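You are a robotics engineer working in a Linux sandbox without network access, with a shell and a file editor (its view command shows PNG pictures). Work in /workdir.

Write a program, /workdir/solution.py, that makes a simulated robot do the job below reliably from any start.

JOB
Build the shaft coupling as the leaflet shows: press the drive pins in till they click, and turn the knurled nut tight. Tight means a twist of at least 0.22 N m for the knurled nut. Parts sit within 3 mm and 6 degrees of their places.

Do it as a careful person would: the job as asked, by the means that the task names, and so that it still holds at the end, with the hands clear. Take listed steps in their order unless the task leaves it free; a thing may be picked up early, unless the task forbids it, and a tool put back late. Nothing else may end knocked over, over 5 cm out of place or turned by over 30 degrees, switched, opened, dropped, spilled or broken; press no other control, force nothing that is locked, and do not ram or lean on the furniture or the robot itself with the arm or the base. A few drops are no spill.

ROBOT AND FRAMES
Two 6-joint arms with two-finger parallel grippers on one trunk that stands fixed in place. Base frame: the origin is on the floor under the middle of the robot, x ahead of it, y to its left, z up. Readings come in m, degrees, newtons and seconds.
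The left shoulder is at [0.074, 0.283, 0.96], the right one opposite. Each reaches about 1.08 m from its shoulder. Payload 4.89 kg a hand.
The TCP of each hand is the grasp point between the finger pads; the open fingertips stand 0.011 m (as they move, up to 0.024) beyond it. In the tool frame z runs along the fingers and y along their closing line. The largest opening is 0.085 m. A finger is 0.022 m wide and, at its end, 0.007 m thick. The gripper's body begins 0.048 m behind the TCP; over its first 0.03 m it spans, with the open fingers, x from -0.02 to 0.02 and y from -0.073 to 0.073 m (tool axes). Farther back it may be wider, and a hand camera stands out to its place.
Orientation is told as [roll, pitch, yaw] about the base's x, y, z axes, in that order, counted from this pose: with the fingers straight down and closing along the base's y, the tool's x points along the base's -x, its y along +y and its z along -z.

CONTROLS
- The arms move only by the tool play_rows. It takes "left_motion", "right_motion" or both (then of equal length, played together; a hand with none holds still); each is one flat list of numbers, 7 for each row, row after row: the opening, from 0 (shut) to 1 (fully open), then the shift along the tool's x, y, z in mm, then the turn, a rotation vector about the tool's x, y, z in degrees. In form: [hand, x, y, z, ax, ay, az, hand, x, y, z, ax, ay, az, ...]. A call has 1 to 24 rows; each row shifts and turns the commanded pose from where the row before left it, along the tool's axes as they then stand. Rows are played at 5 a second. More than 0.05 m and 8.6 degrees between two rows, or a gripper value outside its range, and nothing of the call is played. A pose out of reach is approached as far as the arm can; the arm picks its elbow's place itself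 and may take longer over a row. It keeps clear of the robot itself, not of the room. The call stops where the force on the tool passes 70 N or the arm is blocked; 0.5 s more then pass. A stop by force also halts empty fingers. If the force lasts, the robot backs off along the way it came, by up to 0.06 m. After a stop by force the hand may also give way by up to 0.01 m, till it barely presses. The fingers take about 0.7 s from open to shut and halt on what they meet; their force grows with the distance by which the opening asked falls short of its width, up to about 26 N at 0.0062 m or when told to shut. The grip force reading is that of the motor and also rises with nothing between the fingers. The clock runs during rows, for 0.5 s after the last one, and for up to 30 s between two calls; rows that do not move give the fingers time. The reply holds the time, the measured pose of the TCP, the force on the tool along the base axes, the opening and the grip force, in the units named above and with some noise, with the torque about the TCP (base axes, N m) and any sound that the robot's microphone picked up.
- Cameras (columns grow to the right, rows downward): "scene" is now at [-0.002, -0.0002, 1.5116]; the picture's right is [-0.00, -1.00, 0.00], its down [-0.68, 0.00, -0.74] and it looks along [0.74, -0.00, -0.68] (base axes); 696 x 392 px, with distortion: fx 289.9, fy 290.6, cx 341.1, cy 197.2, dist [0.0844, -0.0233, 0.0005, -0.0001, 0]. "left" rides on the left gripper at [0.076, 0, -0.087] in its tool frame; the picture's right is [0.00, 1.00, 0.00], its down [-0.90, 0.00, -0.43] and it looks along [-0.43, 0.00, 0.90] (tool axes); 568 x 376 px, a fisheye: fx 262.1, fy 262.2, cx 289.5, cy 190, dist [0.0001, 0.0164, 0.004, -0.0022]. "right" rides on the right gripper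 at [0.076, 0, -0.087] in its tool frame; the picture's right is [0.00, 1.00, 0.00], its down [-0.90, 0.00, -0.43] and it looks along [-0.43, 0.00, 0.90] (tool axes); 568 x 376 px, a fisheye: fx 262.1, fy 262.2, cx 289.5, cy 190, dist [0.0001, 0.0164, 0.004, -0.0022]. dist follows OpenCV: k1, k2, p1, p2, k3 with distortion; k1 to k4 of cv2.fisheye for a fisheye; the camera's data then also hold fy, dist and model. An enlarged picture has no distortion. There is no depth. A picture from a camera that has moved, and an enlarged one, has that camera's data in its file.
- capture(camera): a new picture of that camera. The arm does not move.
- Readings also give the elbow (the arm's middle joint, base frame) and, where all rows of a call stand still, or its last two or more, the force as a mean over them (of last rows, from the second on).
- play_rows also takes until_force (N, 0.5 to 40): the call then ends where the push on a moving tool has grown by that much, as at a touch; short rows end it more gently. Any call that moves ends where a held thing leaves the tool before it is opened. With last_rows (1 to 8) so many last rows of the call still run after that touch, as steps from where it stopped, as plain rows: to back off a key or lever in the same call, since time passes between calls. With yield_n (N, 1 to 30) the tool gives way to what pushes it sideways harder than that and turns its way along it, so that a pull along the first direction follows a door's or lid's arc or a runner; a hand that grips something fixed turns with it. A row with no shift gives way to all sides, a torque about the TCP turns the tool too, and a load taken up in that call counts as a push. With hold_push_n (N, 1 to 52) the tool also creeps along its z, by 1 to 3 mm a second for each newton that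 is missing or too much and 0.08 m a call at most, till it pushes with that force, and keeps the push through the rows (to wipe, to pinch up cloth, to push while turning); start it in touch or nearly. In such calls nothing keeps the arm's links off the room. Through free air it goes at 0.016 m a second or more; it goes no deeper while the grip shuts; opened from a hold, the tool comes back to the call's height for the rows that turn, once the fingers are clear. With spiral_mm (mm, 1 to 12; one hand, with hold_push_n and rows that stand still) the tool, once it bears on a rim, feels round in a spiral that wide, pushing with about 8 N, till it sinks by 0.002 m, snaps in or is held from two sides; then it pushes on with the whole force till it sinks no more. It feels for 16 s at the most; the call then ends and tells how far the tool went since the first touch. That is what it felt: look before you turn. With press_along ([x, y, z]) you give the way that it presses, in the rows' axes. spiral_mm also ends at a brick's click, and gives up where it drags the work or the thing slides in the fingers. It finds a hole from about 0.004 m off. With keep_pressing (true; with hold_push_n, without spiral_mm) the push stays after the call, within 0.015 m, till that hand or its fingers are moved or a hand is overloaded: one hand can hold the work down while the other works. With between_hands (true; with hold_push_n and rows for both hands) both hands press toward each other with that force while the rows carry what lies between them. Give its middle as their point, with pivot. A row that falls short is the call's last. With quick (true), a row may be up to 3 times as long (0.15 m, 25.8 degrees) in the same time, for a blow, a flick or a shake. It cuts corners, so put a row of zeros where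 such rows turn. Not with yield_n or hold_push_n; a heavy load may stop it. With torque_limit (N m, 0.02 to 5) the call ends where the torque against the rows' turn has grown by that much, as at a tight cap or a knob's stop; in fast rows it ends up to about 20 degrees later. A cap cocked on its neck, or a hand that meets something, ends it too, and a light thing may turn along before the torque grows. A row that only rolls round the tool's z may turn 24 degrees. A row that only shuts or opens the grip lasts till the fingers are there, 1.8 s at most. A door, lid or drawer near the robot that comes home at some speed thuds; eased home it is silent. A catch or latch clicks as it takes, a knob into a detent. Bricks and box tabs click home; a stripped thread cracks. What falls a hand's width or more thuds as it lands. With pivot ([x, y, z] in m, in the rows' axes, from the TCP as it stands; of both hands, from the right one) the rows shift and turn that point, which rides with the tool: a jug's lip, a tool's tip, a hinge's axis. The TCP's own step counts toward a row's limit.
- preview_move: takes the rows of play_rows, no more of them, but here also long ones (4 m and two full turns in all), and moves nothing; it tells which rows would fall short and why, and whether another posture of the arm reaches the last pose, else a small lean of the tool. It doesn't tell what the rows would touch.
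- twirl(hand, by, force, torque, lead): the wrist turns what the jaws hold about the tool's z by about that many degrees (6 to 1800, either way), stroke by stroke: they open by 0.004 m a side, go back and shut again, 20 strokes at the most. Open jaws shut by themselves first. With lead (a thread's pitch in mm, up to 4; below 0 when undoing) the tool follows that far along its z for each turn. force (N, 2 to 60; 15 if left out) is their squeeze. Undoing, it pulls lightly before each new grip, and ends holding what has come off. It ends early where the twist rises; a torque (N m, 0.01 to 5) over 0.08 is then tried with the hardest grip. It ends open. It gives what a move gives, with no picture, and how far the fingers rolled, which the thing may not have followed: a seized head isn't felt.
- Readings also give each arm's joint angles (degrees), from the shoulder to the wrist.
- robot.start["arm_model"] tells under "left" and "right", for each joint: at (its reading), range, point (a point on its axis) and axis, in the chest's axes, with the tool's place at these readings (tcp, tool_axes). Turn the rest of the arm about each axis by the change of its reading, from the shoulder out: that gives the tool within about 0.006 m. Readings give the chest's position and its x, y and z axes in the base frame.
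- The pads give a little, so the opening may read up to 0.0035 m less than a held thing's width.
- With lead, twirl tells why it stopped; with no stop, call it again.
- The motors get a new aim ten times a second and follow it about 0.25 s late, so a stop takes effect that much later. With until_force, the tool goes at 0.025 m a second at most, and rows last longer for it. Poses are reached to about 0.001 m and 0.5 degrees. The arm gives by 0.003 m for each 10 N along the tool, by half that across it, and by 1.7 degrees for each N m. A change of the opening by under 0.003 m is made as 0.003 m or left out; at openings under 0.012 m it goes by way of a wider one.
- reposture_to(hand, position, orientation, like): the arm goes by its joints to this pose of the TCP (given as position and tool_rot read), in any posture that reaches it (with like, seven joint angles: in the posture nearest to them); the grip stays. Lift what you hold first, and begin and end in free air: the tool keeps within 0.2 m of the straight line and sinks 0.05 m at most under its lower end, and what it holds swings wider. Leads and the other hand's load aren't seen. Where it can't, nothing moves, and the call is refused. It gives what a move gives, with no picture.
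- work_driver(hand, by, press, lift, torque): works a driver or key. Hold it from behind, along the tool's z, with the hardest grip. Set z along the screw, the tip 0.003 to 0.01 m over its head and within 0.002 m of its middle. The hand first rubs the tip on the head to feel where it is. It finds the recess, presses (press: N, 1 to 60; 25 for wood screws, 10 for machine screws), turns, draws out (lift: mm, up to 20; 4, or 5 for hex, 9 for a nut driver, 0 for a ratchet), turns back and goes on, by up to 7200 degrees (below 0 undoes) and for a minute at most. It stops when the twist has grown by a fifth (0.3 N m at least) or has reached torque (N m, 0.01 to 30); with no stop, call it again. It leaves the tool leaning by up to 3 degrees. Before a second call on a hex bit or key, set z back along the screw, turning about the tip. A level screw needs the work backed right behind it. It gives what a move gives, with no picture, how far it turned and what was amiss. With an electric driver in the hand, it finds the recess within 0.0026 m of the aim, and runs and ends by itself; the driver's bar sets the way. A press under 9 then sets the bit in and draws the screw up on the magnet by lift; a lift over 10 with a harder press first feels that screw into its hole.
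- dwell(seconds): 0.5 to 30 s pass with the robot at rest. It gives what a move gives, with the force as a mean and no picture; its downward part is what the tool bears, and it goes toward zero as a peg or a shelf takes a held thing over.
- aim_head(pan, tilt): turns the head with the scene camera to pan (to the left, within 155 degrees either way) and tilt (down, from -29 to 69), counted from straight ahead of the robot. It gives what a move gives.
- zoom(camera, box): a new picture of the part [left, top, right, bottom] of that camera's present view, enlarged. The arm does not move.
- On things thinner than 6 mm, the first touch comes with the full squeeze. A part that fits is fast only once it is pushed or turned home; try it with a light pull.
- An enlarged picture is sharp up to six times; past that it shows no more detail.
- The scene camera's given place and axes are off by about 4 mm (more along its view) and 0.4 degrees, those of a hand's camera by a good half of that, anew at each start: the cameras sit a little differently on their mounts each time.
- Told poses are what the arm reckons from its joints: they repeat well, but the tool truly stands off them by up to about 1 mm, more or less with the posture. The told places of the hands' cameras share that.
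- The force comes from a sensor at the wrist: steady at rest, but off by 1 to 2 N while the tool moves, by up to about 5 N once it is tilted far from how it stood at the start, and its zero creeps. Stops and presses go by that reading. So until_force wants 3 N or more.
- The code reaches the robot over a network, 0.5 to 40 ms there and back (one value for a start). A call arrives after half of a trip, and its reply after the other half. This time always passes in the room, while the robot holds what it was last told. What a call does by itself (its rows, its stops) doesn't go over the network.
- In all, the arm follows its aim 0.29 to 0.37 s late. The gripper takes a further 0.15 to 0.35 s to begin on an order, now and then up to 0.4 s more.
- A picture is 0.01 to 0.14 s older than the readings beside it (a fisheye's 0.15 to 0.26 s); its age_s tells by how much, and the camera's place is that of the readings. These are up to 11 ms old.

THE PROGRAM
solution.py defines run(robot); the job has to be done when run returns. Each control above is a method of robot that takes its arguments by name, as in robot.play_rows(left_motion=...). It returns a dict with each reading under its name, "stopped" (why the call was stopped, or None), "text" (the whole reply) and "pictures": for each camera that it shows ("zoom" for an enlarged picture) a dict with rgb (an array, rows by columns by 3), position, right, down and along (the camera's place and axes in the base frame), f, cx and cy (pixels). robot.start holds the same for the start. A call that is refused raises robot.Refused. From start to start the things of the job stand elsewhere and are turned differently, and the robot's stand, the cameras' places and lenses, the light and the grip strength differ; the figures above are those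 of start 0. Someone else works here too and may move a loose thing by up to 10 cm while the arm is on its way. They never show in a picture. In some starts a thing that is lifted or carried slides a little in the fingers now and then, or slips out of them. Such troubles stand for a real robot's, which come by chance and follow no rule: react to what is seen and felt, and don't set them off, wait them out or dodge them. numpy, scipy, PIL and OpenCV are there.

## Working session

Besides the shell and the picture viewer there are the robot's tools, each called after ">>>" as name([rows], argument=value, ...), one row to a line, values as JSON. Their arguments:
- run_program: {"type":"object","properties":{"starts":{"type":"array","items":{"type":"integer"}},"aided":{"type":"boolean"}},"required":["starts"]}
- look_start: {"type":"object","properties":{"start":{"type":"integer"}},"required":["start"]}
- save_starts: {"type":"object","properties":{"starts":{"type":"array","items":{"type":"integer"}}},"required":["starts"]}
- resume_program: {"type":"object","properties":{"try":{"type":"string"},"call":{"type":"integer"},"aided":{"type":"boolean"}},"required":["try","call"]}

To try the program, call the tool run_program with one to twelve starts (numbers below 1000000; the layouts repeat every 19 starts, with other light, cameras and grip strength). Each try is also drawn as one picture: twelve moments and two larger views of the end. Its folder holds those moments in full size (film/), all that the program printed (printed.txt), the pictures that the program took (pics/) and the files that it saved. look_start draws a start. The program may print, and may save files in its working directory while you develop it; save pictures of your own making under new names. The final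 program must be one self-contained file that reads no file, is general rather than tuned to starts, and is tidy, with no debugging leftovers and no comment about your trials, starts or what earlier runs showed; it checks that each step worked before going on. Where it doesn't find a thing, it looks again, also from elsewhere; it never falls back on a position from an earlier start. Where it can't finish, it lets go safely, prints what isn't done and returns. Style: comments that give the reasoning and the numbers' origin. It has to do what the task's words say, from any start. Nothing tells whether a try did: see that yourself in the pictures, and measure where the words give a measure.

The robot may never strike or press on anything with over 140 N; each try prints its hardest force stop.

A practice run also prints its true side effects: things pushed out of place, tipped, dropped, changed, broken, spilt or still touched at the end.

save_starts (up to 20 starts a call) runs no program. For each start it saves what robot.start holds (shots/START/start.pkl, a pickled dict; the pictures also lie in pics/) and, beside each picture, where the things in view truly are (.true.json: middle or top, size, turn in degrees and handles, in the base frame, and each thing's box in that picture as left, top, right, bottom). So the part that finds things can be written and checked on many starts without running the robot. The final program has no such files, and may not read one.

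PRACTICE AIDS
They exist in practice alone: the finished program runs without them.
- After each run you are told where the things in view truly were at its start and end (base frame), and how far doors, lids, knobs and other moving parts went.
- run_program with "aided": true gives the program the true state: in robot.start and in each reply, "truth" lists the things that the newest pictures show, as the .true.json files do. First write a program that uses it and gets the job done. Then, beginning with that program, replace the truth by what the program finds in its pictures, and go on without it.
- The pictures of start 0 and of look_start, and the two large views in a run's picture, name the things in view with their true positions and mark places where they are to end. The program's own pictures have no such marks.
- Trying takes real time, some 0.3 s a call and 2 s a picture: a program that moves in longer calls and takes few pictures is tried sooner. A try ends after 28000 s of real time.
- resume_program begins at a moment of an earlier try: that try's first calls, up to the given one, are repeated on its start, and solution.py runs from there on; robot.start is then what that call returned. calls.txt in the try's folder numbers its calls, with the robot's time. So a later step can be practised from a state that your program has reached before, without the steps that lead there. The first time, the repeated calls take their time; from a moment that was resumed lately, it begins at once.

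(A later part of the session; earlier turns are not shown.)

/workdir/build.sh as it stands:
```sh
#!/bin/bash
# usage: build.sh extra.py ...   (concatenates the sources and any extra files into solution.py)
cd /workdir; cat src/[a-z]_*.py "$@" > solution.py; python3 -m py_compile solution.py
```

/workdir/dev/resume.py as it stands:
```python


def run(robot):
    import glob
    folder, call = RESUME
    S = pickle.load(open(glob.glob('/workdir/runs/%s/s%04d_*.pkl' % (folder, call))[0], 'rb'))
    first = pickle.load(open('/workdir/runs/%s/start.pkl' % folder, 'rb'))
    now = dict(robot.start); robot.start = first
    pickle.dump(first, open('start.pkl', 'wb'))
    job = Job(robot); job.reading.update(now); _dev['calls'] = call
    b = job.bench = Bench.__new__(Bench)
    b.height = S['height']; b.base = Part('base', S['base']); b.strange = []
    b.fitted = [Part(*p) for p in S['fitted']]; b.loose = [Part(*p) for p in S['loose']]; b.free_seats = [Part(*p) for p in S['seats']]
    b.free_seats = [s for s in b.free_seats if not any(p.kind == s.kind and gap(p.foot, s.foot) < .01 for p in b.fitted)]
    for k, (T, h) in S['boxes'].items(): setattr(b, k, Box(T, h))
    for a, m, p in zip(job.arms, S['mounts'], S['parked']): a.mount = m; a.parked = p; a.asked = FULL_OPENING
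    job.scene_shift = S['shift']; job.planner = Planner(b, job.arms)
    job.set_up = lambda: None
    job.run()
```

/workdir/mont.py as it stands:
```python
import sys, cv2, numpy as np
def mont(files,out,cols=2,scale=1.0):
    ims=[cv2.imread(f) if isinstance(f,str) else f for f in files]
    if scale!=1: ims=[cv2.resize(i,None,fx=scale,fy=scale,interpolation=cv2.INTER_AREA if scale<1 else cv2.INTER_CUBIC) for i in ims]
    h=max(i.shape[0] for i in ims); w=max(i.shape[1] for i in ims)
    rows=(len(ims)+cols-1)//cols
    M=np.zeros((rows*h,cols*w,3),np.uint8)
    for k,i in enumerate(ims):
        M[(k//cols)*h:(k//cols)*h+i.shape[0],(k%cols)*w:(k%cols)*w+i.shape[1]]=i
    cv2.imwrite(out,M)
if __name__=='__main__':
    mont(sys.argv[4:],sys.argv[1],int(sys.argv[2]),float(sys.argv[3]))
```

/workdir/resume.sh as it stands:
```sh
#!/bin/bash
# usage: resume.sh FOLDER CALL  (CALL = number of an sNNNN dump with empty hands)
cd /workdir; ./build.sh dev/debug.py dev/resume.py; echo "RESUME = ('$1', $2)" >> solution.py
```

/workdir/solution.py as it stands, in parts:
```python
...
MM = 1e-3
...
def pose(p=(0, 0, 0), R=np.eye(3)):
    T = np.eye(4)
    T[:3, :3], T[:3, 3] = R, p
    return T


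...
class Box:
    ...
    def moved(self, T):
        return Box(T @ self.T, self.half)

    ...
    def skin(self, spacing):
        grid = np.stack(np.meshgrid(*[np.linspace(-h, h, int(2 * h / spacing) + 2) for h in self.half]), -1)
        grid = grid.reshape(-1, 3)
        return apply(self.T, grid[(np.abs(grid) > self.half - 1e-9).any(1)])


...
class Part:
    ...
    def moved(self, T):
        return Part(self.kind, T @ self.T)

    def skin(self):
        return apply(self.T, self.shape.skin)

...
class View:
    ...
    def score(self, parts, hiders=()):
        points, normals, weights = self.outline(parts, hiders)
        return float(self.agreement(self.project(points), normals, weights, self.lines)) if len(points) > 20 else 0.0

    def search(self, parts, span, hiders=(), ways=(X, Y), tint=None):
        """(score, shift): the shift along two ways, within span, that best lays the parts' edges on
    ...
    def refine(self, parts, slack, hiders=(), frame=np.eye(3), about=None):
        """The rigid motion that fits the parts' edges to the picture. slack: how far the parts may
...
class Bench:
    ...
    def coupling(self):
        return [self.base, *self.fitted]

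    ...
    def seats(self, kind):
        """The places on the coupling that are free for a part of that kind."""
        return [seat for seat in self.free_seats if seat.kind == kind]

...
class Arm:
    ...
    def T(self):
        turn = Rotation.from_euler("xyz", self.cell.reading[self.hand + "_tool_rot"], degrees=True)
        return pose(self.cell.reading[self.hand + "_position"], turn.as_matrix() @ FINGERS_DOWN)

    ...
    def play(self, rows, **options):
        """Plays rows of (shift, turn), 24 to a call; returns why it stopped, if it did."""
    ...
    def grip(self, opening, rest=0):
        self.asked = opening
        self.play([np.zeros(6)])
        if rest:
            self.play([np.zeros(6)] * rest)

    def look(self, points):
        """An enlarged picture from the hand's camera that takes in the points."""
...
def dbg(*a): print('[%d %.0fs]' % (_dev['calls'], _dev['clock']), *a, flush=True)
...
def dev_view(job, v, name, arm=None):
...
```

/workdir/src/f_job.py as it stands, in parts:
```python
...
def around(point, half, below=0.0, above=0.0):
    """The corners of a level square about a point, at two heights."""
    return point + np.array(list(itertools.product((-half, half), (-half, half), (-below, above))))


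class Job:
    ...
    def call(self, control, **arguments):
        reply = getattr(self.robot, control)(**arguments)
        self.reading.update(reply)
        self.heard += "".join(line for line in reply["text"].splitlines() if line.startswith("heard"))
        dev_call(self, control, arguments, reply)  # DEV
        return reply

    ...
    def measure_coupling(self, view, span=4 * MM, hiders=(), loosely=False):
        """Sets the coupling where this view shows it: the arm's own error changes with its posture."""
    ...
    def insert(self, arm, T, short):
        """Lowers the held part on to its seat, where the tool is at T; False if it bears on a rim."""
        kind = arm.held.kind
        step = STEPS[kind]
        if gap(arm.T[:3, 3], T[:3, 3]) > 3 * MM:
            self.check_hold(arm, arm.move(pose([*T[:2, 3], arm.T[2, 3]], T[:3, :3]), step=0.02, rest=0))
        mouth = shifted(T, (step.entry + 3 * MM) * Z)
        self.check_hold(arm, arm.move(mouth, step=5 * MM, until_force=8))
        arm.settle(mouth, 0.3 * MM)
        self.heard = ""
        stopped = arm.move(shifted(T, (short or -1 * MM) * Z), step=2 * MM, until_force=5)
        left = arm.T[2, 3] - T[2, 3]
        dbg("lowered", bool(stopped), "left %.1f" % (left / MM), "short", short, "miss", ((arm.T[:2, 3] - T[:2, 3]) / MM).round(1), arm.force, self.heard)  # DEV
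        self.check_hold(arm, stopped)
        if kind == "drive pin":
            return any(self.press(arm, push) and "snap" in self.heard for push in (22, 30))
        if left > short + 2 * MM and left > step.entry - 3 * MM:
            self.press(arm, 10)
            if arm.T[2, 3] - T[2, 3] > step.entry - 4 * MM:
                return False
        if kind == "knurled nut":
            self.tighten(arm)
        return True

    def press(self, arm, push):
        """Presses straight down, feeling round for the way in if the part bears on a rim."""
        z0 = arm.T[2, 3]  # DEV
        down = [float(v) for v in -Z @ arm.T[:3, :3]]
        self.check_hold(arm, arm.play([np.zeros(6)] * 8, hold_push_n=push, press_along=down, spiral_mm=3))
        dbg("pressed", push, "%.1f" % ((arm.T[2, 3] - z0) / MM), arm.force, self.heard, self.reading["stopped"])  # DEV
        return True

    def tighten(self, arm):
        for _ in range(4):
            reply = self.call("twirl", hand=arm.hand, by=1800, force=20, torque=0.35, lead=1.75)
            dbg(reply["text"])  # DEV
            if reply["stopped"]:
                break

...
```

```bash
cd /workdir && sed -n '12,400p' runs/013_start0/printed.txt | grep -v coupling | cut -c1-210 | sed 's/stopped in row 8 //; s/; the commanded pose is now the measured one//g' | awk 'NR<10 || NR>44'; head -30 runs/013_start0/texts.txt | cut -c1-400
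```

```text
[39 73s] == plan drive pin right tilt 30 cost 3.4 [ 0.982 -0.002  0.76 ] to 6 [0.868 0.071 0.75 ]
[42 80s] sight drive pin 0.68 [ 0.9822 -0.0023  0.7599] [ 0.3 -0.8  0. ] [0. 0. 1.] ('err', array([ 0.2, -0.3, -0.1]))
[53 95s] gripped 0.0121 26.0 [ 0.3 -0.  -0.5] [0.1 0.6 1.1]
[56 101s] held 0.56 [0.71 0.83 1.05] [ 0.2  0.1 -0.1]
[61 108s] lowered True left 8.1 short 0.0 miss [-0.3  0.9] [0.7 2.2 1.4] 
[62 111s]    * play_rows (right hand): it sank and bears again, or is held from two sides ['heard: snap'] []
[62 111s] pressed 22 -8.5 [-0.3  1.6  2.3] heard: snap (right hand): it sank and bears again, or is held from two sides
[67 117s] inspect 0.75 [-0.03  0.05 -0.07]
[67 117s] == plan drive pin left tilt 20 cost 2.6 [1.    0.256 0.76 ] to 5 [0.868 0.072 0.75 ]
[194 337s] pressed 22 -9.2 [-1.3  0.6  3.3] heard: snap (left hand): it sank and bears again, or is held from two sides
[199 342s] inspect 0.64 [ 0.02 -0.1   0.3 ]
[199 342s] == plan drive pin left tilt 125 cost 12.0 [1.003 0.119 0.747] to 3 [0.78  0.322 0.749]
[202 346s] sight drive pin 0.58 [0.9984 0.1167 0.7478] [-4.5 -2.8  0.3] [-0.87  0.49 -0.09] ('err', array([ 0.4, -0.3,  0.8]))
[202 346s] == plan drive pin left tilt -50 cost 5.1 [0.998 0.117 0.748] to 1 [0.76  0.325 0.74 ]
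[205 350s] sight drive pin 0.57 [0.9991 0.1163 0.7477] [ 0.8 -0.3 -0.1] [-0.87  0.49 -0.09] ('err', array([ 1.1, -0.7,  0.7]))
[214 363s] gripped 0.0115 25.9 [-0.1 -0.2  0.3] [-3.1  1.5  0.5]
[217 369s] held 0.77 [ 0.96 -0.05 -0.42] [-0.6 -0.2 -0.7]
[222 377s] == plan drive pin left tilt 0 cost 1.1 [0.76  0.325 0.76 ] to 1 [0.868 0.028 0.75 ]
[225 382s] sight drive pin 0.67 [0.76   0.3235 0.7599] [-0.  -1.5 -0. ] [0. 0. 1.] ('err', array([-0. , -0.5, -0.1]))
[234 396s] gripped 0.0121 25.8 [-0.1 -0.3  0. ] [0.5 0.8 0.3]
[237 402s] held 0.35 [ 2.44 -0.16  1.79] [-0.  -5.4 -0. ]
[239 404s]    * play_rows None [] ['left hand out of reach, approached as far as the arm can: row 2 (row 2: joint 3 at its end (1 is at the shoulder); short by 0.004 m and 1.0 degrees)']
[240 405s]    * play_rows None [] ['left hand out of reach, approached as far as the arm can: row 1 (row 1: joint 3 at its end (1 is at the shoulder); short by 0.003 m and 1.0 degrees)']
[241 406s]    * play_rows None [] ['left hand out of reach, approached as far as the arm can: row 1 (row 1: joint 3 at its end (1 is at the shoulder); short by 0.003 m and 1.0 degrees)']
[242 407s]    * play_rows None [] ['left hand out of reach, approached as far as the arm can: row 1 (row 1: joint 3 at its end (1 is at the shoulder); short by 0.003 m and 1.0 degrees)']
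[243 408s] lowered True left 16.5 short 0.0 miss [-2.8  1.5] [0.4 0.2 2. ] 
[244 420s]    * play_rows (left hand): it sank and bears again, or is held from two sides ['heard: snap'] ['left hand out of reach, approached as far
[244 420s] pressed 22 -19.1 [-0.2  0.6  1.5] heard: snap (left hand): it sank and bears again, or is held from two sides
[247 424s]    * play_rows None [] ['left hand out of reach, approached as far as the arm can: row 5 (row 5: joint 3 at its end (1 is at the shoulder); short by 0.01 m and 0.0 degrees)']
[249 426s] inspect 0.63 [-0.    0.03  0.28]
[249 426s] == plan rubber bush left tilt 0 cost 0.7 [0.88  0.472 0.751] to 6 [0.867 0.072 0.766]
[253 434s] sight rubber bush 0.91 [0.8826 0.4709 0.7513] [ 2.3 -1.   0.4] [0. 0. 1.] ('err', array([ 0.6, -0.1,  0.3]))
[264 450s] gripped 0.0208 1.5 [-0.6  0.   0.3] [ 0.1  0.7 -0.5]
[267 457s] held 0.86 [-0.41 -0.44  0.62] [-0.4  0.  -0. ]
[269 463s] lowered False left -0.8 short 0.0 miss [0.8 0.1] [-0.2  0.6  0.2] 
[274 468s] inspect 0.92 [ 0.26  0.39 -0.48]
[274 468s] == plan rubber bush left tilt 0 cost 1.0 [0.903 0.402 0.751] to 5 [0.868 0.072 0.766]
[277 475s] sight rubber bush 0.90 [0.9048 0.4016 0.751 ] [ 1.6 -0.8  0.1] [0. 0. 1.] ('err', array([-0.2, -0.4, -0. ]))
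[285 488s]    * play_rows stopped in row 1 (left hand): the held thing left the tool [] []
[286 489s] gripped 0.0211 1.6 [-0.5  0.   0.3] [-0.3  0.8  0.3]
[290 498s] held 0.85 [-1.1  -0.11  0.59] [ 0.  -0.2 -0. ]
[295 508s] lowered False left -1.4 short 0.0 miss [ 0.6 -0.5] [-0.4  0.2  0.5] 
[300 513s] inspect 0.91 [ 0.69  0.22 -0.46]
[300 513s] == plan rubber bush left tilt 0 cost 0.8 [0.793 0.239 0.751] to 4 [0.867 0.072 0.766]
[303 518s] sight rubber bush 0.91 [0.793  0.2396 0.7511] [0.2 0.2 0.2] [0. 0. 1.] ('err', array([-0. , -0.4,  0.1]))
[314 533s] gripped 0.0205 1.0 [-0.6  0.2  0.9] [0.  1.4 0.3]
[317 538s] held 0.87 [-0.74 -0.29 -0.15] [0.3 0.3 0. ]
[322 547s] lowered False left -0.5 short 0.0 miss [-0.4 -0.1] [1.5 0.4 1.4] 
[327 552s] inspect 0.95 [-0.26 -0.12  0.27]
[327 552s] == plan rubber bush left tilt 0 cost 1.0 [0.705 0.231 0.751] to 3 [0.867 0.072 0.766]
[330 557s] sight rubber bush 0.92 [0.7075 0.2321 0.7511] [2.1 1.1 0.2] [0. 0. 1.] ('err', array([-0.5,  0.1,  0.1]))
[340 572s] gripped 0.0208 0.9 [-0.1  0.2  0.3] [-0.3  1.2  0.3]
[343 577s] held 0.85 [-1.3  -0.01  0.84] [0.3 0.  0. ]
[348 586s] lowered False left -0.8 short 0.0 miss [0.4 0. ] [-0.1  1.1  0.3] 
[353 592s] inspect 0.94 [ 0.09  0.01 -0.28]
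[353 592s] == plan rubber bush left tilt 0 cost 1.7 [0.926 0.176 0.751] to 2 [0.867 0.072 0.766]
[356 597s] sight rubber bush 0.92 [0.9261 0.1757 0.751 ] [ 0.5 -0.1  0.2] [0. 0. 1.] ('err', array([ 0.1, -0.3,  0. ]))
[363 608s] gripped 0.0205 1.4 [ 0.1  0.2 -0. ] [-0.1  1.1  0. ]
[366 612s] held 0.87 [ 0.1   0.01 -0.33] [ 0.1 -0.  -0. ]
[371 621s] lowered False left -0.6 short 0.0 miss [ 0.1 -0.2] [-0.3  1.2  0.8] 
[376 626s] inspect 0.94 [-0.18  0.17 -0.38]
[376 626s] == plan rubber bush left tilt 0 cost 2.1 [0.682 0.123 0.751] to 1 [0.868 0.028 0.766]
[379 632s] sight rubber bush 0.90 [0.684  0.1242 0.751 ] [1.8 1.3 0.1] [0. 0. 1.] ('err', array([ 0. ,  0.2, -0. ]))
[389 647s]    * play_rows stopped in row 1 (left hand): the held thing left the tool [] []
[390 648s] gripped 0.0211 1.8 [0.4 0.5 0.5] [-0.1  1.3 -0.4]
[394 656s] held 0.82 [-0.79 -0.59  1.29] [-0.   0.1  0. ]
[399 666s] lowered False left -0.9 short 0.0 miss [ 0.4 -0.3] [0.  0.8 0.7] 
[404 671s] inspect 0.92 [-0.11  0.03 -0.32]
[404 671s] == plan spacer ring right tilt 0 cost 8.2 [ 0.695 -0.273  0.745] to 1 [0.829 0.049 0.762]
[410 688s] around {'drive pin': 0, 'rubber bush': 0, 'spacer ring': 1, 'hub flange': 1, 'collared bush': 1, 'thick washer': 1, 'knurled nut': 1} strange [array([ 0.7 , -0.54,  0.75])]
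[410 688s] == plan spacer ring right tilt 0 cost 7.6 [ 0.767 -0.232  0.745] to 1 [0.829 0.049 0.762]
[413 694s] sight spacer ring 0.94 [ 0.7678 -0.2319  0.745 ] [ 0.4 -0.1  0.1] [0. 0. 1.] ('err', array([-1.2, -0.9, -0. ]))
[424 711s] gripped 0.0375 25.9 [-0.1 -0.3  0.1] [ 0.1 -0.8  0.8]
[427 716s] held 0.91 [-0.67  0.87 -0.07] [ 0.  0. -0.]
[432 728s] lowered True left 18.4 short 0.012 miss [-0.1 -0.5] [-0.7 -4.1  0.5] 
[437 732s] inspect 0.61 [-0.07  0.02  0.88]
[437 732s] == plan hub flange right tilt 10 cost 2.1 [ 0.828 -0.131  0.758] to 1 [0.829 0.049 0.772]
[440 736s] sight hub flange 0.80 [ 0.8266 -0.1306  0.7583] [-1.9  0.6  0.4] [0. 0. 1.] ('err', array([-0.4, -0.6,  0.3]))
[451 753s] gripped 0.0465 25.9 [-0.3 -0.3  0.6] [0.4 0.1 1.8]
[453 758s]    * play_rows None [] ['right hand out of reach, approached as far as the arm can: row 16 (row 16: joint 3 at its end (1 is at the shoulder); short by 0.008 m and 0.0 degrees)']
[454 758s] held 0.69 [0.87 1.   0.45] [-0.3 -0.5 -0.8]
[460 770s] lowered False left 0.7 short 0.0 miss [-0.   0.5] [ 0.  -0.8  2.6] 
[465 776s] inspect 0.79 [0.89 0.22 0.87]
[465 776s] == plan collared bush right tilt 10 cost 3.2 [ 0.91  -0.391  0.759] to 1 [0.829 0.05  0.778]
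[468 783s] sight collared bush 0.93 [ 0.9112 -0.3926  0.7586] [ 1.4 -1.5 -0.3] [0. 0. 1.] ('err', array([-0.8, -0.6, -0.4]))
[479 799s] gripped 0.04 25.7 [-0.2 -0.3 -0.5] [-0.3 -1.2  1.1]
[482 806s] held 0.88 [-0.47  0.84  0.01] [ 0. -0. -0.]
[487 814s] lowered True left 28.0 short 0.008 miss [-0.3  0.5] [ 0.2  0.3 -0.4] 
[492 819s] inspect 0.87 [-0.09 -0.08  0.15]
[492 819s] == plan thick washer right tilt 10 cost 2.1 [ 0.822 -0.254  0.744] to 1 [0.829 0.049 0.816]
[495 824s] sight thick washer 0.84 [ 0.8218 -0.2537  0.7441] [ 0.2 -0.  -0.3] [0. 0. 1.] ('err', array([-1.2, -0.7,  0.1]))
[506 840s] gripped 0.0353 25.7 [ 0.6 -0.7  0.6] [ 0.2 -0.2  1.3]
[509 845s] held 0.82 [-0.35  0.62  0.37] [-0.1 -0.1  0. ]
[514 854s] lowered True left -0.1 short 0.0 miss [ 0.  -0.5] [-0.7  0.3  0.8] 
[519 860s] inspect 0.88 [ 0.5  -0.56 -0.15]
[519 860s] == plan knurled nut right tilt 20 cost 3.0 [ 0.962 -0.056  0.748] to 1 [0.745 0.235 0.74 ]
[522 864s] sight knurled nut 0.69 [ 0.9611 -0.0567  0.7485] [-1.3 -0.4  0.6] [0. 0. 1.] 
[533 880s] gripped 0.0335 25.9 [-0.   0.5 -0. ] [ 0.5 -0.2  2.6]
[537 888s] held 0.64 [ 1.04  0.6  -0.59] [ 0.1  0.2 -0. ]
[542 896s] == plan knurled nut left tilt 0 cost 1.4 [0.745 0.235 0.748] to 1 [0.83  0.049 0.824]
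[547 911s] sight knurled nut 0.61 [0.7454 0.2362 0.7482] [0.4 1.2 0.4] [0. 0. 1.] 
[558 927s] gripped 0.0335 25.6 [ 0.3 -0.2  0.8] [ 0.   1.1 -0.3]
[561 932s] held 0.62 [ 0.51 -0.05 -1.  ] [-0.2  0.1 -0. ]
[566 939s] lowered True left 12.3 short 0.0 miss [-0.3  0. ] [0.1 1.1 0.1] 
[567 944s]    * play_rows (left hand): it sank and bears again, or is held from two sides [] []
[567 944s] pressed 10 -0.4 [1.3 0.2 0.5]  (left hand): it sank and bears again, or is held from two sides
[569 946s] held 0.62 [ 1.15 -0.36 -0.22] [-0.1  0.5  0. ]
[574 953s] lowered True left 12.2 short 0.0 miss [-0.4  1.1] [0.2 1.3 0.3] 
[575 959s]    * play_rows (left hand): it sank and bears again, or is held from two sides [] []
[575 959s] pressed 10 -0.5 [0.7 0.6 0.5]  (left hand): it sank and bears again, or is held from two sides
[577 960s] held 0.58 [-0.3   0.24 -0.2 ] [ 0.2  0.3 -0. ]
[582 967s] lowered True left 11.9 short 0.0 miss [-0.6  1. ] [0.3 1.5 0.5] 
[583 971s]    * play_rows (left hand): it sank and bears again, or is held from two sides [] []
[583 971s] pressed 10 -0.2 [-0.3  0.8  0.5]  (left hand): it sank and bears again, or is held from two sides
Not done: the knurled nut does not find its way in
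[62] clock: 111.3
left_position: [0.4189, 0.5592, 0.9991]
left_tool_rot: [-0.1, -0.1, 0.3]
left_force: [-0.1, 0.5, 0.2]
left_mean force: [-0.28, 0.61, 0.16]
left_moment: [-0.06, -0.02, 0.0]
left_gripper_width: 0.0853
left_gripper_force: 0.0
left_joint angles: [-41.7, -14.9, 0.0, 124.2, 109.3, 89.8, -41.4]
left_elbow: [-0.017, 0.342, 1.3709]
right_position: [0.7864, 0.0233, 0.7948]
right_tool_rot: [0.1, -31.3, 30.2]
right_force: [-0.3, 1.6, 2.3]
right_mean force: [-1.05, 1.91, 11.0]
right_moment: [-0.22, 0.16, -0.01]
right_gripper_width: 0.0121
right_gripper_force: 25.6
right_joint angles: [20.9, 52.9, 0.0, 79.8, 163.7, 85.1, -8.0]
right_elbow: [0.374, -0.2919, 1.216]
right joints allow a turn about the tool's z of: [180.0, -160.0]
the right tool went since the first touch: [-0.0001, 0.0001, -0.0074]
chest position: [-0.0, -0.0001, 0.9601]
chest axes: [[1.0, 0.0, 0.0], [0.0, 1.0, 0.0], [0.0, 0.0, 1.0]]
head pan, tilt: [0.1, 43.0]
heard: snap
stopped in row 8 (right hand): it sank and bears again, or is held from two sides; the commanded pose is now the measured one

[93] clock: 172.0
left_position: [0.7882, 0.073, 0.793]
left_tool_rot: [1.9, -21.6, -30.4]
```

View /workdir/runs/013_start0/film.png

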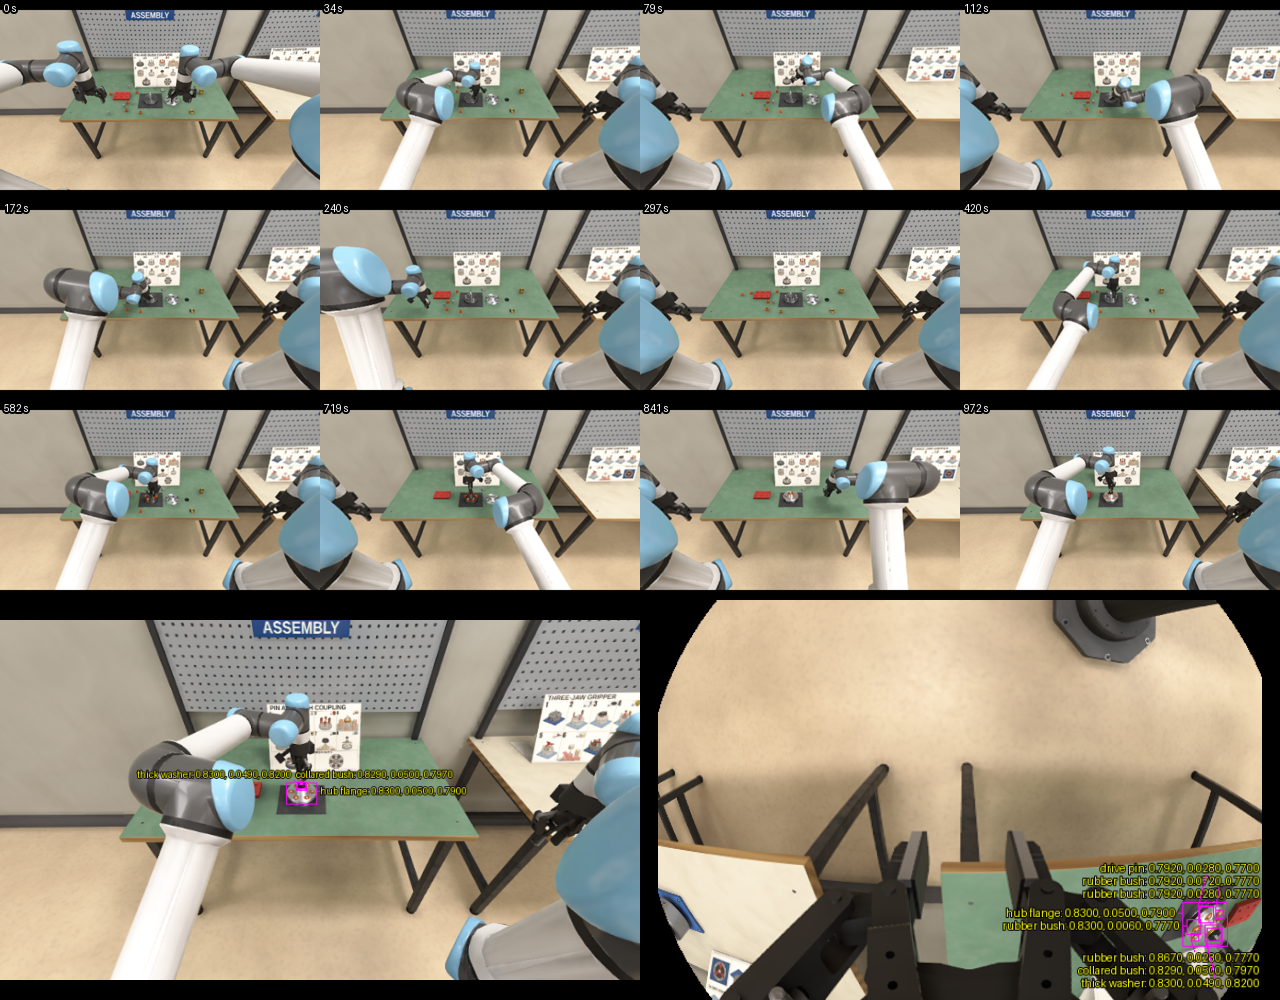

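```bash
cd /workdir && sed -n '12,400p' runs/013_start0/printed.txt | grep -v coupling | cut -c1-210 | sed 's/stopped in row 8 //; s/; the commanded pose is now the measured one//g; s/it sank and bears again, or is held from two sides/SANK/' | awk 'NR>=10 && NR<=44'; ls -la --time-style=full-iso runs/013_start0 | awk '{print $7,$9}' | sort | sed -n '2,4p;$p'; python3 mont.py tmp/m.png 4 0.6 runs/013_start0/v0{202,217,237,427,437,454,482,561}_*.jpg
```

```text
[73 134s] sight drive pin 0.62 [1.0008 0.2543 0.76  ] [ 0.6 -1.5  0.1] [0. 0. 1.] ('err', array([ 0.8, -0.7, -0. ]))
[84 150s] gripped 0.0121 25.8 [-0.7  0.3 -0.8] [-0.9  1.4  0.3]
[87 156s] held 0.64 [ 0.21 -0.15 -0.4 ] [-0.2 -0.1  0.1]
[92 163s] lowered True left 6.6 short 0.0 miss [-0.2  0. ] [-0.8  0.7 -2.6] 
[93 172s]    * play_rows (left hand): SANK ['heard: snap'] []
[93 172s] pressed 22 -7.7 [-1.4  1.5  1.2] heard: snap (left hand): SANK
[98 178s] inspect 0.62 [-0.22 -0.22 -0.14]
[98 178s] == plan drive pin left tilt 20 cost 2.0 [0.976 0.175 0.76 ] to 4 [0.869 0.072 0.751]
[101 183s] sight drive pin 0.64 [0.9773 0.1739 0.76  ] [ 1.2 -1.1  0.1] [0. 0. 1.] ('err', array([ 1.3, -1.1,  0. ]))
[109 196s] gripped 0.0121 25.8 [0.2 0.2 0.2] [-0.8  1.3  0.2]
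[112 200s] held 0.57 [ 2.24 -0.44  4.82] [ 0.  -0.3 -0. ]
[117 207s] lowered True left 6.4 short 0.0 miss [0.2 0.3] [-1.1  0.  -2.9] 
[118 215s]    * play_rows (left hand): SANK ['heard: snap'] []
[118 215s] pressed 22 -8.1 [-2.2  1.7  0.1] heard: snap (left hand): SANK
[123 221s] inspect 0.59 [-0.27 -0.06  0.25]
[123 221s] == plan drive pin left tilt 0 cost 0.3 [0.672 0.36  0.76 ] to 3 [0.868 0.072 0.75 ]
[126 226s] sight drive pin 0.69 [0.6748 0.3607 0.7598] [ 3.2  0.8 -0.1] [0. 0. 1.] ('err', array([-0.2, -0.3, -0.2]))
[134 238s] gripped 0.0115 26.7 [-0.5  0.  -0. ] [0.4 0.6 0. ]
[138 246s] held 0.60 [ 0.1  -0.26 -0.64] [-0.4 -0.4 -0. ]
[143 254s] lowered True left 7.2 short 0.0 miss [-0.1  0.2] [ 0.3  0.7 -2.8] 
[144 262s]    * play_rows (left hand): SANK ['heard: snap'] []
[144 262s] pressed 22 -8.1 [0.1 0.8 1.7] heard: snap (left hand): SANK
[149 268s] inspect 0.62 [-0.39 -0.05 -0.18]
[149 268s] == plan drive pin left tilt 0 cost 0.6 [0.746 0.258 0.76 ] to 2 [0.867 0.072 0.75 ]
[152 272s] sight drive pin 0.69 [0.7479 0.2584 0.7598] [ 1.9  0.8 -0.1] [0. 0. 1.] ('err', array([-0.1,  0.4, -0.2]))
[160 284s] gripped 0.0121 25.8 [-0.3  0.1  0.2] [0.1 0.3 0.5]
[162 288s]    * play_rows stopped in row 14 (left hand): the held thing left the tool [] []
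[162 288s] LOST
[173 297s] around {'drive pin': 2, 'rubber bush': 6, 'spacer ring': 1, 'hub flange': 1, 'collared bush': 1, 'thick washer': 1, 'knurled nut': 1} strange []
[173 297s] == plan drive pin left tilt 0 cost 1.2 [0.78 0.19 0.76] to 2 [0.867 0.072 0.75 ]
[176 306s] sight drive pin 0.68 [0.782  0.1907 0.7599] [ 1.8  0.3 -0. ] [0. 0. 1.] ('err', array([ 0. , -0.3, -0.1]))
[185 319s] gripped 0.0121 25.9 [-0.2  0.1 -0.5] [0.3 0.4 0.3]
[188 326s] held 0.39 [ 0.6  -0.06 -0.12] [-0.2 -0.2  0. ]
[193 334s] lowered True left 8.4 short 0.0 miss [-0.5 -0.3] [-0.3  0.4  0. ] 
[194 337s]    * play_rows (left hand): SANK ['heard: snap'] []
00:00:00.000000000 calls.txt
00:00:00.000000000 film.png
01:01:36.109787667 ..
01:22:59.793841810 .
```

View /workdir/tmp/m.png

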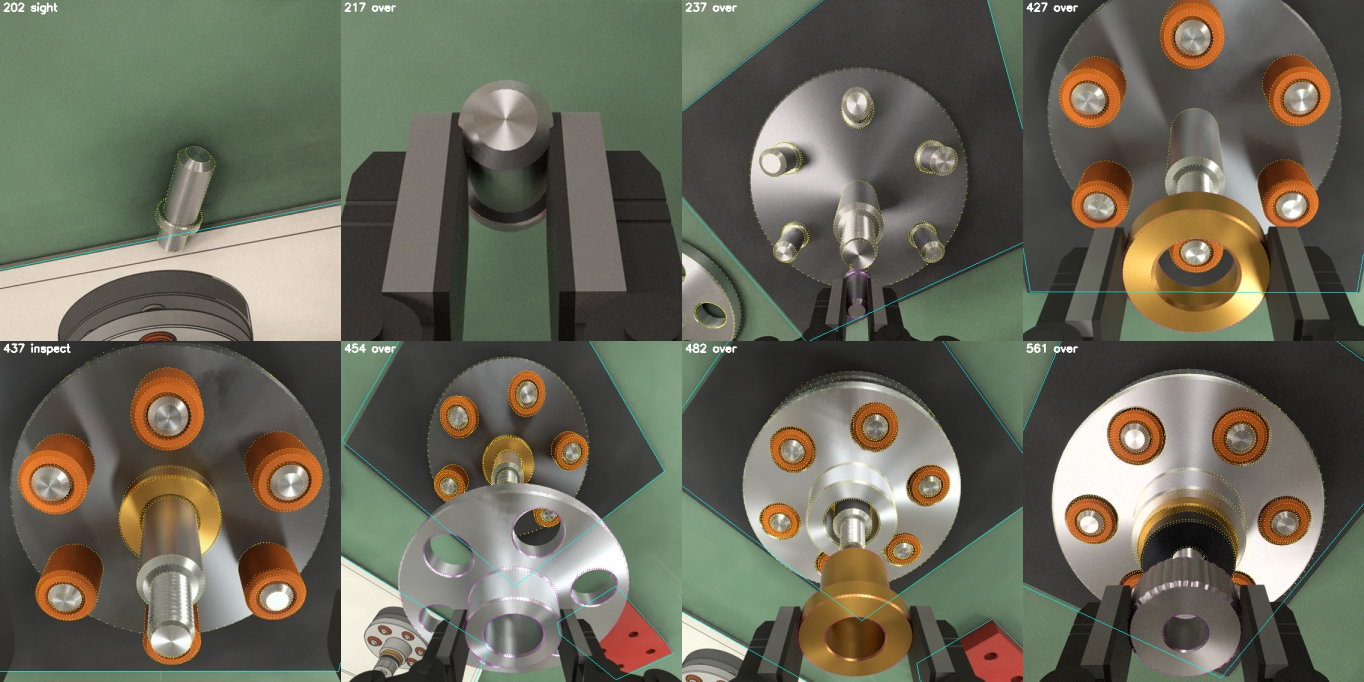

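```bash
cd /workdir && ls runs/013_start0/pics | wc -l; ls runs/013_start0/pics | head -8; awk '{print $4}' runs/013_start0/calls.txt | sort | uniq -c; ls -la --time-style=full-iso runs/ | awk '{print $7,$9}' | tail -16; ls -la --time-style=full-iso runs/013_start0 | awk '{print $6,$7,$9}' | sort | awk '{print $1,$2}' | uniq -c | head; nproc; uptime
```

```text
170
000_left.json
000_left.png
000_right.json
000_right.png
000_scene.json
000_scene.png
005_scene.json
005_scene.png
      1 aim_head
      2 capture
    501 play_rows
     80 zoom
23:46:02.041596427 006_start0
23:54:58.665619061 008_start0
00:00:35.205633256 009_start1
23:59:38.281630855 009_start10
00:01:24.529635336 009_start12
23:59:39.617630911 009_start13
23:59:32.433630608 009_start15
00:00:33.201633171 009_start17
00:01:25.789635389 009_start18
23:59:38.409630860 009_start3
00:00:39.597633441 009_start5
00:00:36.169633296 009_start6
00:44:56.673745512 010_start0
00:51:32.229762196 011_start0
01:00:10.393784051 012_start0
01:22:59.793841810 013_start0
      1  
      2 1970-01-01 00:00:00.000000000
      1 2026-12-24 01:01:36.109787667
      1 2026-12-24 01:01:36.119461975
      1 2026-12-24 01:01:38.178432528
      1 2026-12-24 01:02:55.045790996
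      1 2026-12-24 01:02:55.128628047
      1 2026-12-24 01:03:01.181791255
      1 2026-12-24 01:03:01.196505907
      1 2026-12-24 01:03:23.168306602
2
 01:49:28 up  3:32,  0 users,  load average: 0.13, 0.03, 0.01
```

```bash
cd /workdir && python3 - <<'E'
import glob,os
calls={int(l.split()[0]):float(l.split()[1]) for l in open('runs/013_start0/calls.txt') if l[0].isdigit()}
fs=sorted(glob.glob('runs/013_start0/s0*.pkl')); t0=None
out=[]
for f in fs:
    n=int(os.path.basename(f)[1:5]); t=os.path.getmtime(f)
    if t0: out.append('%s %d calls sim %.0f real %.0f'%(os.path.basename(f)[6:-4],n-n0,calls[n]-calls[n0],t-t0))
    t0,n0=t,n
print(' | '.join(out[:9]+out[22:31]+out[-15:]))
E
sed -n '254,276p' runs/013_start0/calls.txt | tr '\n' ';'
```

```text
sight 3 calls sim 6 real 6 | over 14 calls sim 21 real 22 | inspect 11 calls sim 16 real 17 | sight 6 calls sim 17 real 15 | over 14 calls sim 22 real 21 | inspect 11 calls sim 21 real 28 | sight 3 calls sim 6 real 7 | over 11 calls sim 16 real 18 | inspect 11 calls sim 21 real 30 | inspect 12 calls sim 24 real 33 | sight 4 calls sim 8 real 8 | over 14 calls sim 23 real 21 | inspect 7 calls sim 11 real 13 | sight 3 calls sim 7 real 7 | over 13 calls sim 23 real 22 | inspect 10 calls sim 15 real 22 | sight 3 calls sim 5 real 6 | over 14 calls sim 20 real 19 | sight 3 calls sim 4 real 5 | over 14 calls sim 22 real 25 | inspect 11 calls sim 18 real 32 | sight 3 calls sim 7 real 8 | over 14 calls sim 23 real 29 | inspect 10 calls sim 14 real 20 | sight 3 calls sim 5 real 5 | over 14 calls sim 21 real 23 | inspect 10 calls sim 15 real 25 | sight 3 calls sim 4 real 5 | over 15 calls sim 24 real 33 | sight 10 calls sim 23 real 28 | over 14 calls sim 21 real 28 | over 8 calls sim 14 real 54 | over 8 calls sim 14 real 50
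254 436.7 s play_rows;255 439.7 s play_rows;256 440.9 s play_rows;257 442.1 s play_rows;258 443.2 s play_rows;259 444.8 s play_rows;260 446.0 s play_rows;261 447.2 s play_rows;262 448.3 s play_rows;263 449.5 s play_rows;264 450.5 s play_rows;265 452.1 s play_rows;266 457.3 s play_rows;267 457.3 s zoom;268 459.2 s play_rows;269 463.1 s play_rows;270 464.1 s play_rows;271 464.9 s play_rows;272 466.7 s play_rows;273 468.5 s play_rows;274 468.5 s zoom;275 474.5 s play_rows;276 475.3 s play_rows;
```

```bash
cd /workdir && python3 - <<'E'
p='src/f_job.py'; s=open(p).read()
s=s.replace('''        if left > short + 2 * MM and left > step.entry - 3 * MM:
            self.press(arm, 10)
            if arm.T[2, 3] - T[2, 3] > step.entry - 4 * MM:
                return False
        if kind == "knurled nut":
            self.tighten(arm)
        return True
''','''        if kind == "knurled nut":
            self.tighten(arm)
        elif left > short + 2 * MM and left > step.entry - 3 * MM:
            self.press(arm, 10)
            if arm.T[2, 3] - T[2, 3] > step.entry - 4 * MM:
                return False
        return True
''')
open(p,'w').write(s)
E
cat > dev/nut.py <<'E'


def _tighten(self, arm):
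    b = self.bench; seat = b.seats('knurled nut')[0]
    def nut():
        view = arm.look(np.vstack([seat.skin(), around(b.base.foot, 0.05, 0, 0.02), around(seat.foot, 0.02, 0, .03)]))
        self.measure_coupling(view, hiders=[seat.moved(pose(Z*.006))])
        part = seat.moved(pose(Z * .006)); c = b.coupling()
        part = part.moved(pose(view.search([part], .009, c, ways=(Z, 0.02 * X))[1]))
        part = part.moved(view.refine([part], (0.3, 0.3, 2, 0, 0, 0), c))
        dbg('nut', view.score([part], c), ((part.foot - seat.foot) / MM).round(2), 'tcp', arm.T[:3, 3].round(4)); dev_view(self, view, 'nut')
    arm.held = None
    for by in (720, 720, 1800, 1800):
        r = self.call("twirl", hand=arm.hand, by=by, force=20, torque=0.33, lead=1.75)
        dbg([l for l in r['text'].splitlines() if not l.startswith(('left_j', 'right_', 'chest', 'head', 'left_el'))], [k for k in r if not k.startswith(('left_', 'right_'))])
        nut()
        if r['stopped']: break
    arm.grip(0.0, rest=2)
    dbg(self.reading['left_moment'], self.reading['left_tool_rot'])
    st = arm.play([(0, 0, 0, 0, 0, 1.0)] * 20, torque_limit=0.28)
    dbg(st, self.reading['left_moment'], self.reading['left_tool_rot'])
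Job.tighten = _tighten
E
./resume.sh 013_start0 547; cat dev/nut.py >> solution.py
```

```text
(no output)
```

>>> resume_program(try="013_start0", call=547, aided=true)

```text
start 0: the program ran to its end; ended at 1121 s after 33 calls; force stops 0; side effects: none; picture: runs/014_start0/film.png
truly, at the start (base frame, m): rubber bush middle [0.708, 0.232, 0.751], turned -13.0 degrees; rubber bush middle [0.882, 0.471, 0.751], turned 100.0 degrees; rubber bush middle [0.793, 0.24, 0.751], turned -136.0 degrees; rubber bush middle [0.905, 0.402, 0.751], turned -100.0 degrees; rubber bush middle [0.684, 0.124, 0.751], turned -50.0 degrees; rubber bush middle [0.926, 0.176, 0.751], turned -110.0 degrees; spacer ring middle [0.695, -0.272, 0.745], turned 81.0 degrees; hub flange middle [0.827, -0.13, 0.758], turned 56.0 degrees; collared bush middle [0.912, -0.392, 0.759], turned 72.0 degrees; thick washer middle [0.823, -0.253, 0.744], turned -12.0 degrees; drive pin middle [0.748, 0.258, 0.76], turned 146.0 degrees; drive pin middle [1.0, 0.255, 0.76], turned 68.0 degrees; drive pin middle [0.982, -0.002, 0.76], turned -76.0 degrees; drive pin middle [0.782, 0.191, 0.76], turned -46.0 degrees; drive pin middle [0.976, 0.175, 0.76], turned 54.0 degrees; drive pin middle [0.675, 0.361, 0.76], turned -145.0 degrees
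truly, at the end (base frame, m): rubber bush middle [0.792, 0.028, 0.777], turned -82.0 degrees; rubber bush middle [0.792, 0.072, 0.777], turned 75.0 degrees; rubber bush middle [0.829, 0.094, 0.777], turned -173.0 degrees; rubber bush middle [0.83, 0.006, 0.777], turned -128.0 degrees; rubber bush middle [0.867, 0.028, 0.777], turned 55.0 degrees; rubber bush middle [0.867, 0.072, 0.777], turned -127.0 degrees; spacer ring middle [0.829, 0.049, 0.767], turned 140.0 degrees; hub flange middle [0.83, 0.05, 0.79], turned 30.0 degrees; collared bush middle [0.83, 0.05, 0.797], turned 100.0 degrees; thick washer middle [0.83, 0.049, 0.82], turned 2.0 degrees; drive pin middle [0.868, 0.028, 0.77], turned 72.0 degrees; drive pin middle [0.791, 0.072, 0.77], turned 54.0 degrees; drive pin middle [0.792, 0.028, 0.77], turned -73.0 degrees; drive pin middle [0.868, 0.072, 0.77], turned 30.0 degrees; drive pin middle [0.829, 0.094, 0.77], turned 18.0 degrees; drive pin middle [0.83, 0.006, 0.77], turned 171.0 degrees
[562 931s] coupling 0.75 [0.01 0.26 0.5 ] [ 0.    0.   -0.01]
[564 935s] lowered True left 12.5 short 0.0 miss [-0.2 -0.3] [0.  1.1 0.4] 
[565 988s] ['clock: 988.0', 'left_position: [0.8297, 0.0496, 0.8609]', 'left_tool_rot: [0.9, -0.2, -59.0]', 'left_force: [0.4, 1.4, 0.2]', 'left_mean force: [0.36, 1.42, 0.1]', 'left_moment: [-0.2, 0.06, -0.01]', 'left_gripper_width: 0.0505', 'left_gripper_force: 0.2', 'fingers rolled: 720.0', 'strokes: 6'] ['stopped', 'text', 'clock', 'chest position', 'chest axes', 'head pan, tilt', 'fingers rolled', 'strokes', 'truth', 'pictures']
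[566 988s] coupling 0.75 [-0.05 -0.    0.47] [ 0.    0.   -0.07]
[566 988s] nut 0.667197965314614 [-0.46  0.45  7.85] tcp [0.8297 0.0496 0.8609]
[567 1041s] ['clock: 1041.2', 'left_position: [0.8288, 0.049, 0.8577]', 'left_tool_rot: [1.6, 0.2, -58.8]', 'left_force: [0.4, 1.3, 0.0]', 'left_mean force: [0.52, 1.79, 0.08]', 'left_moment: [-0.18, 0.07, -0.01]', 'left_gripper_width: 0.0505', 'left_gripper_force: 0.0', 'fingers rolled: 720.0', 'strokes: 6'] ['stopped', 'text', 'clock', 'chest position', 'chest axes', 'head pan, tilt', 'fingers rolled', 'strokes', 'truth', 'pictures']
[568 1041s] coupling 0.75 [ 0.08 -0.09 -0.24] [0.   0.   0.01]
[568 1041s] nut 0.653200513175786 [-0.47  0.45  4.32] tcp [0.8288 0.049  0.8577]
[569 1104s]    * twirl the twist at the wrist rose to the torque asked for [] []
[569 1104s] ['clock: 1104.4', 'left_position: [0.8293, 0.0496, 0.855]', 'left_tool_rot: [1.4, -0.1, -27.9]', 'left_force: [0.6, 1.2, 0.0]', 'left_mean force: [0.46, 1.05, 0.22]', 'left_moment: [-0.16, 0.09, 0.0]', 'left_gripper_width: 0.0496', 'left_gripper_force: 0.1', 'fingers rolled: 726.0', 'strokes: 7', 'stopped: the twist at the wrist rose to the torque asked for'] ['stopped', 'text', 'clock', 'chest position', 'chest axes', 'head pan, tilt', 'fingers rolled', 'strokes', 'truth', 'pictures']
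[570 1104s] coupling 0.78 [-0.12 -0.05  0.14] [ 0.    0.   -0.02]
[570 1104s] nut 0.6524904070451837 [-0.66  0.22  0.57] tcp [0.8293 0.0496 0.855 ]
[572 1108s] [-0.11, 0.12, 0.03] [1.3, -0.1, -27.8]
[573 1108s]    * play_rows stopped in row 3 (left hand): the torque grew by the amount asked; the commanded pose is now the measured one [] []
[573 1108s] stopped in row 3 (left hand): the torque grew by the amount asked; the commanded pose is now the measured one [-0.22, 0.1, -0.02] [1.2, -0.1, -27.8]
[578 1114s] coupling 0.77 [0.17 0.2  0.2 ] [ 0.    0.   -0.01]
[578 1114s] inspect 0.62 [-0.62  0.15  0.83]
```

```bash
cd /workdir
python3 - <<'E'
import cv2,pickle,numpy as np
out=[]
for n in (56,112,188,237):
    S=pickle.load(open(f'runs/013_start0/s{n:04d}_over.pkl','rb')); im=cv2.imdecode(S['png'],1)[...,::-1]
    T=S['T']; P=S['held'][0][1]; c=P[:3,3]+P[:3,2]*.025; l=(c-T[:3,3])@T[:3,:3]; u=(l[:2]/l[2]*S['f']+S['centre']).astype(int)
    print(n,S['f'],u)
    ov=cv2.imread(f'runs/013_start0/v{n:04d}_over.jpg')
    col=[cv2.resize(cv2.getRectSubPix(np.ascontiguousarray(i),(150,150),(float(u[0]),float(u[1]))),None,fx=2.2,fy=2.2,interpolation=cv2.INTER_CUBIC) for i in (im,ov)]
    out.append(np.vstack(col))
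cv2.imwrite('tmp/m.png',np.hstack(out))
E
```

```text
56 697.9 [258 388]
112 678.6 [349 325]
188 423.0 [272 500]
237 423.0 [291 491]
```

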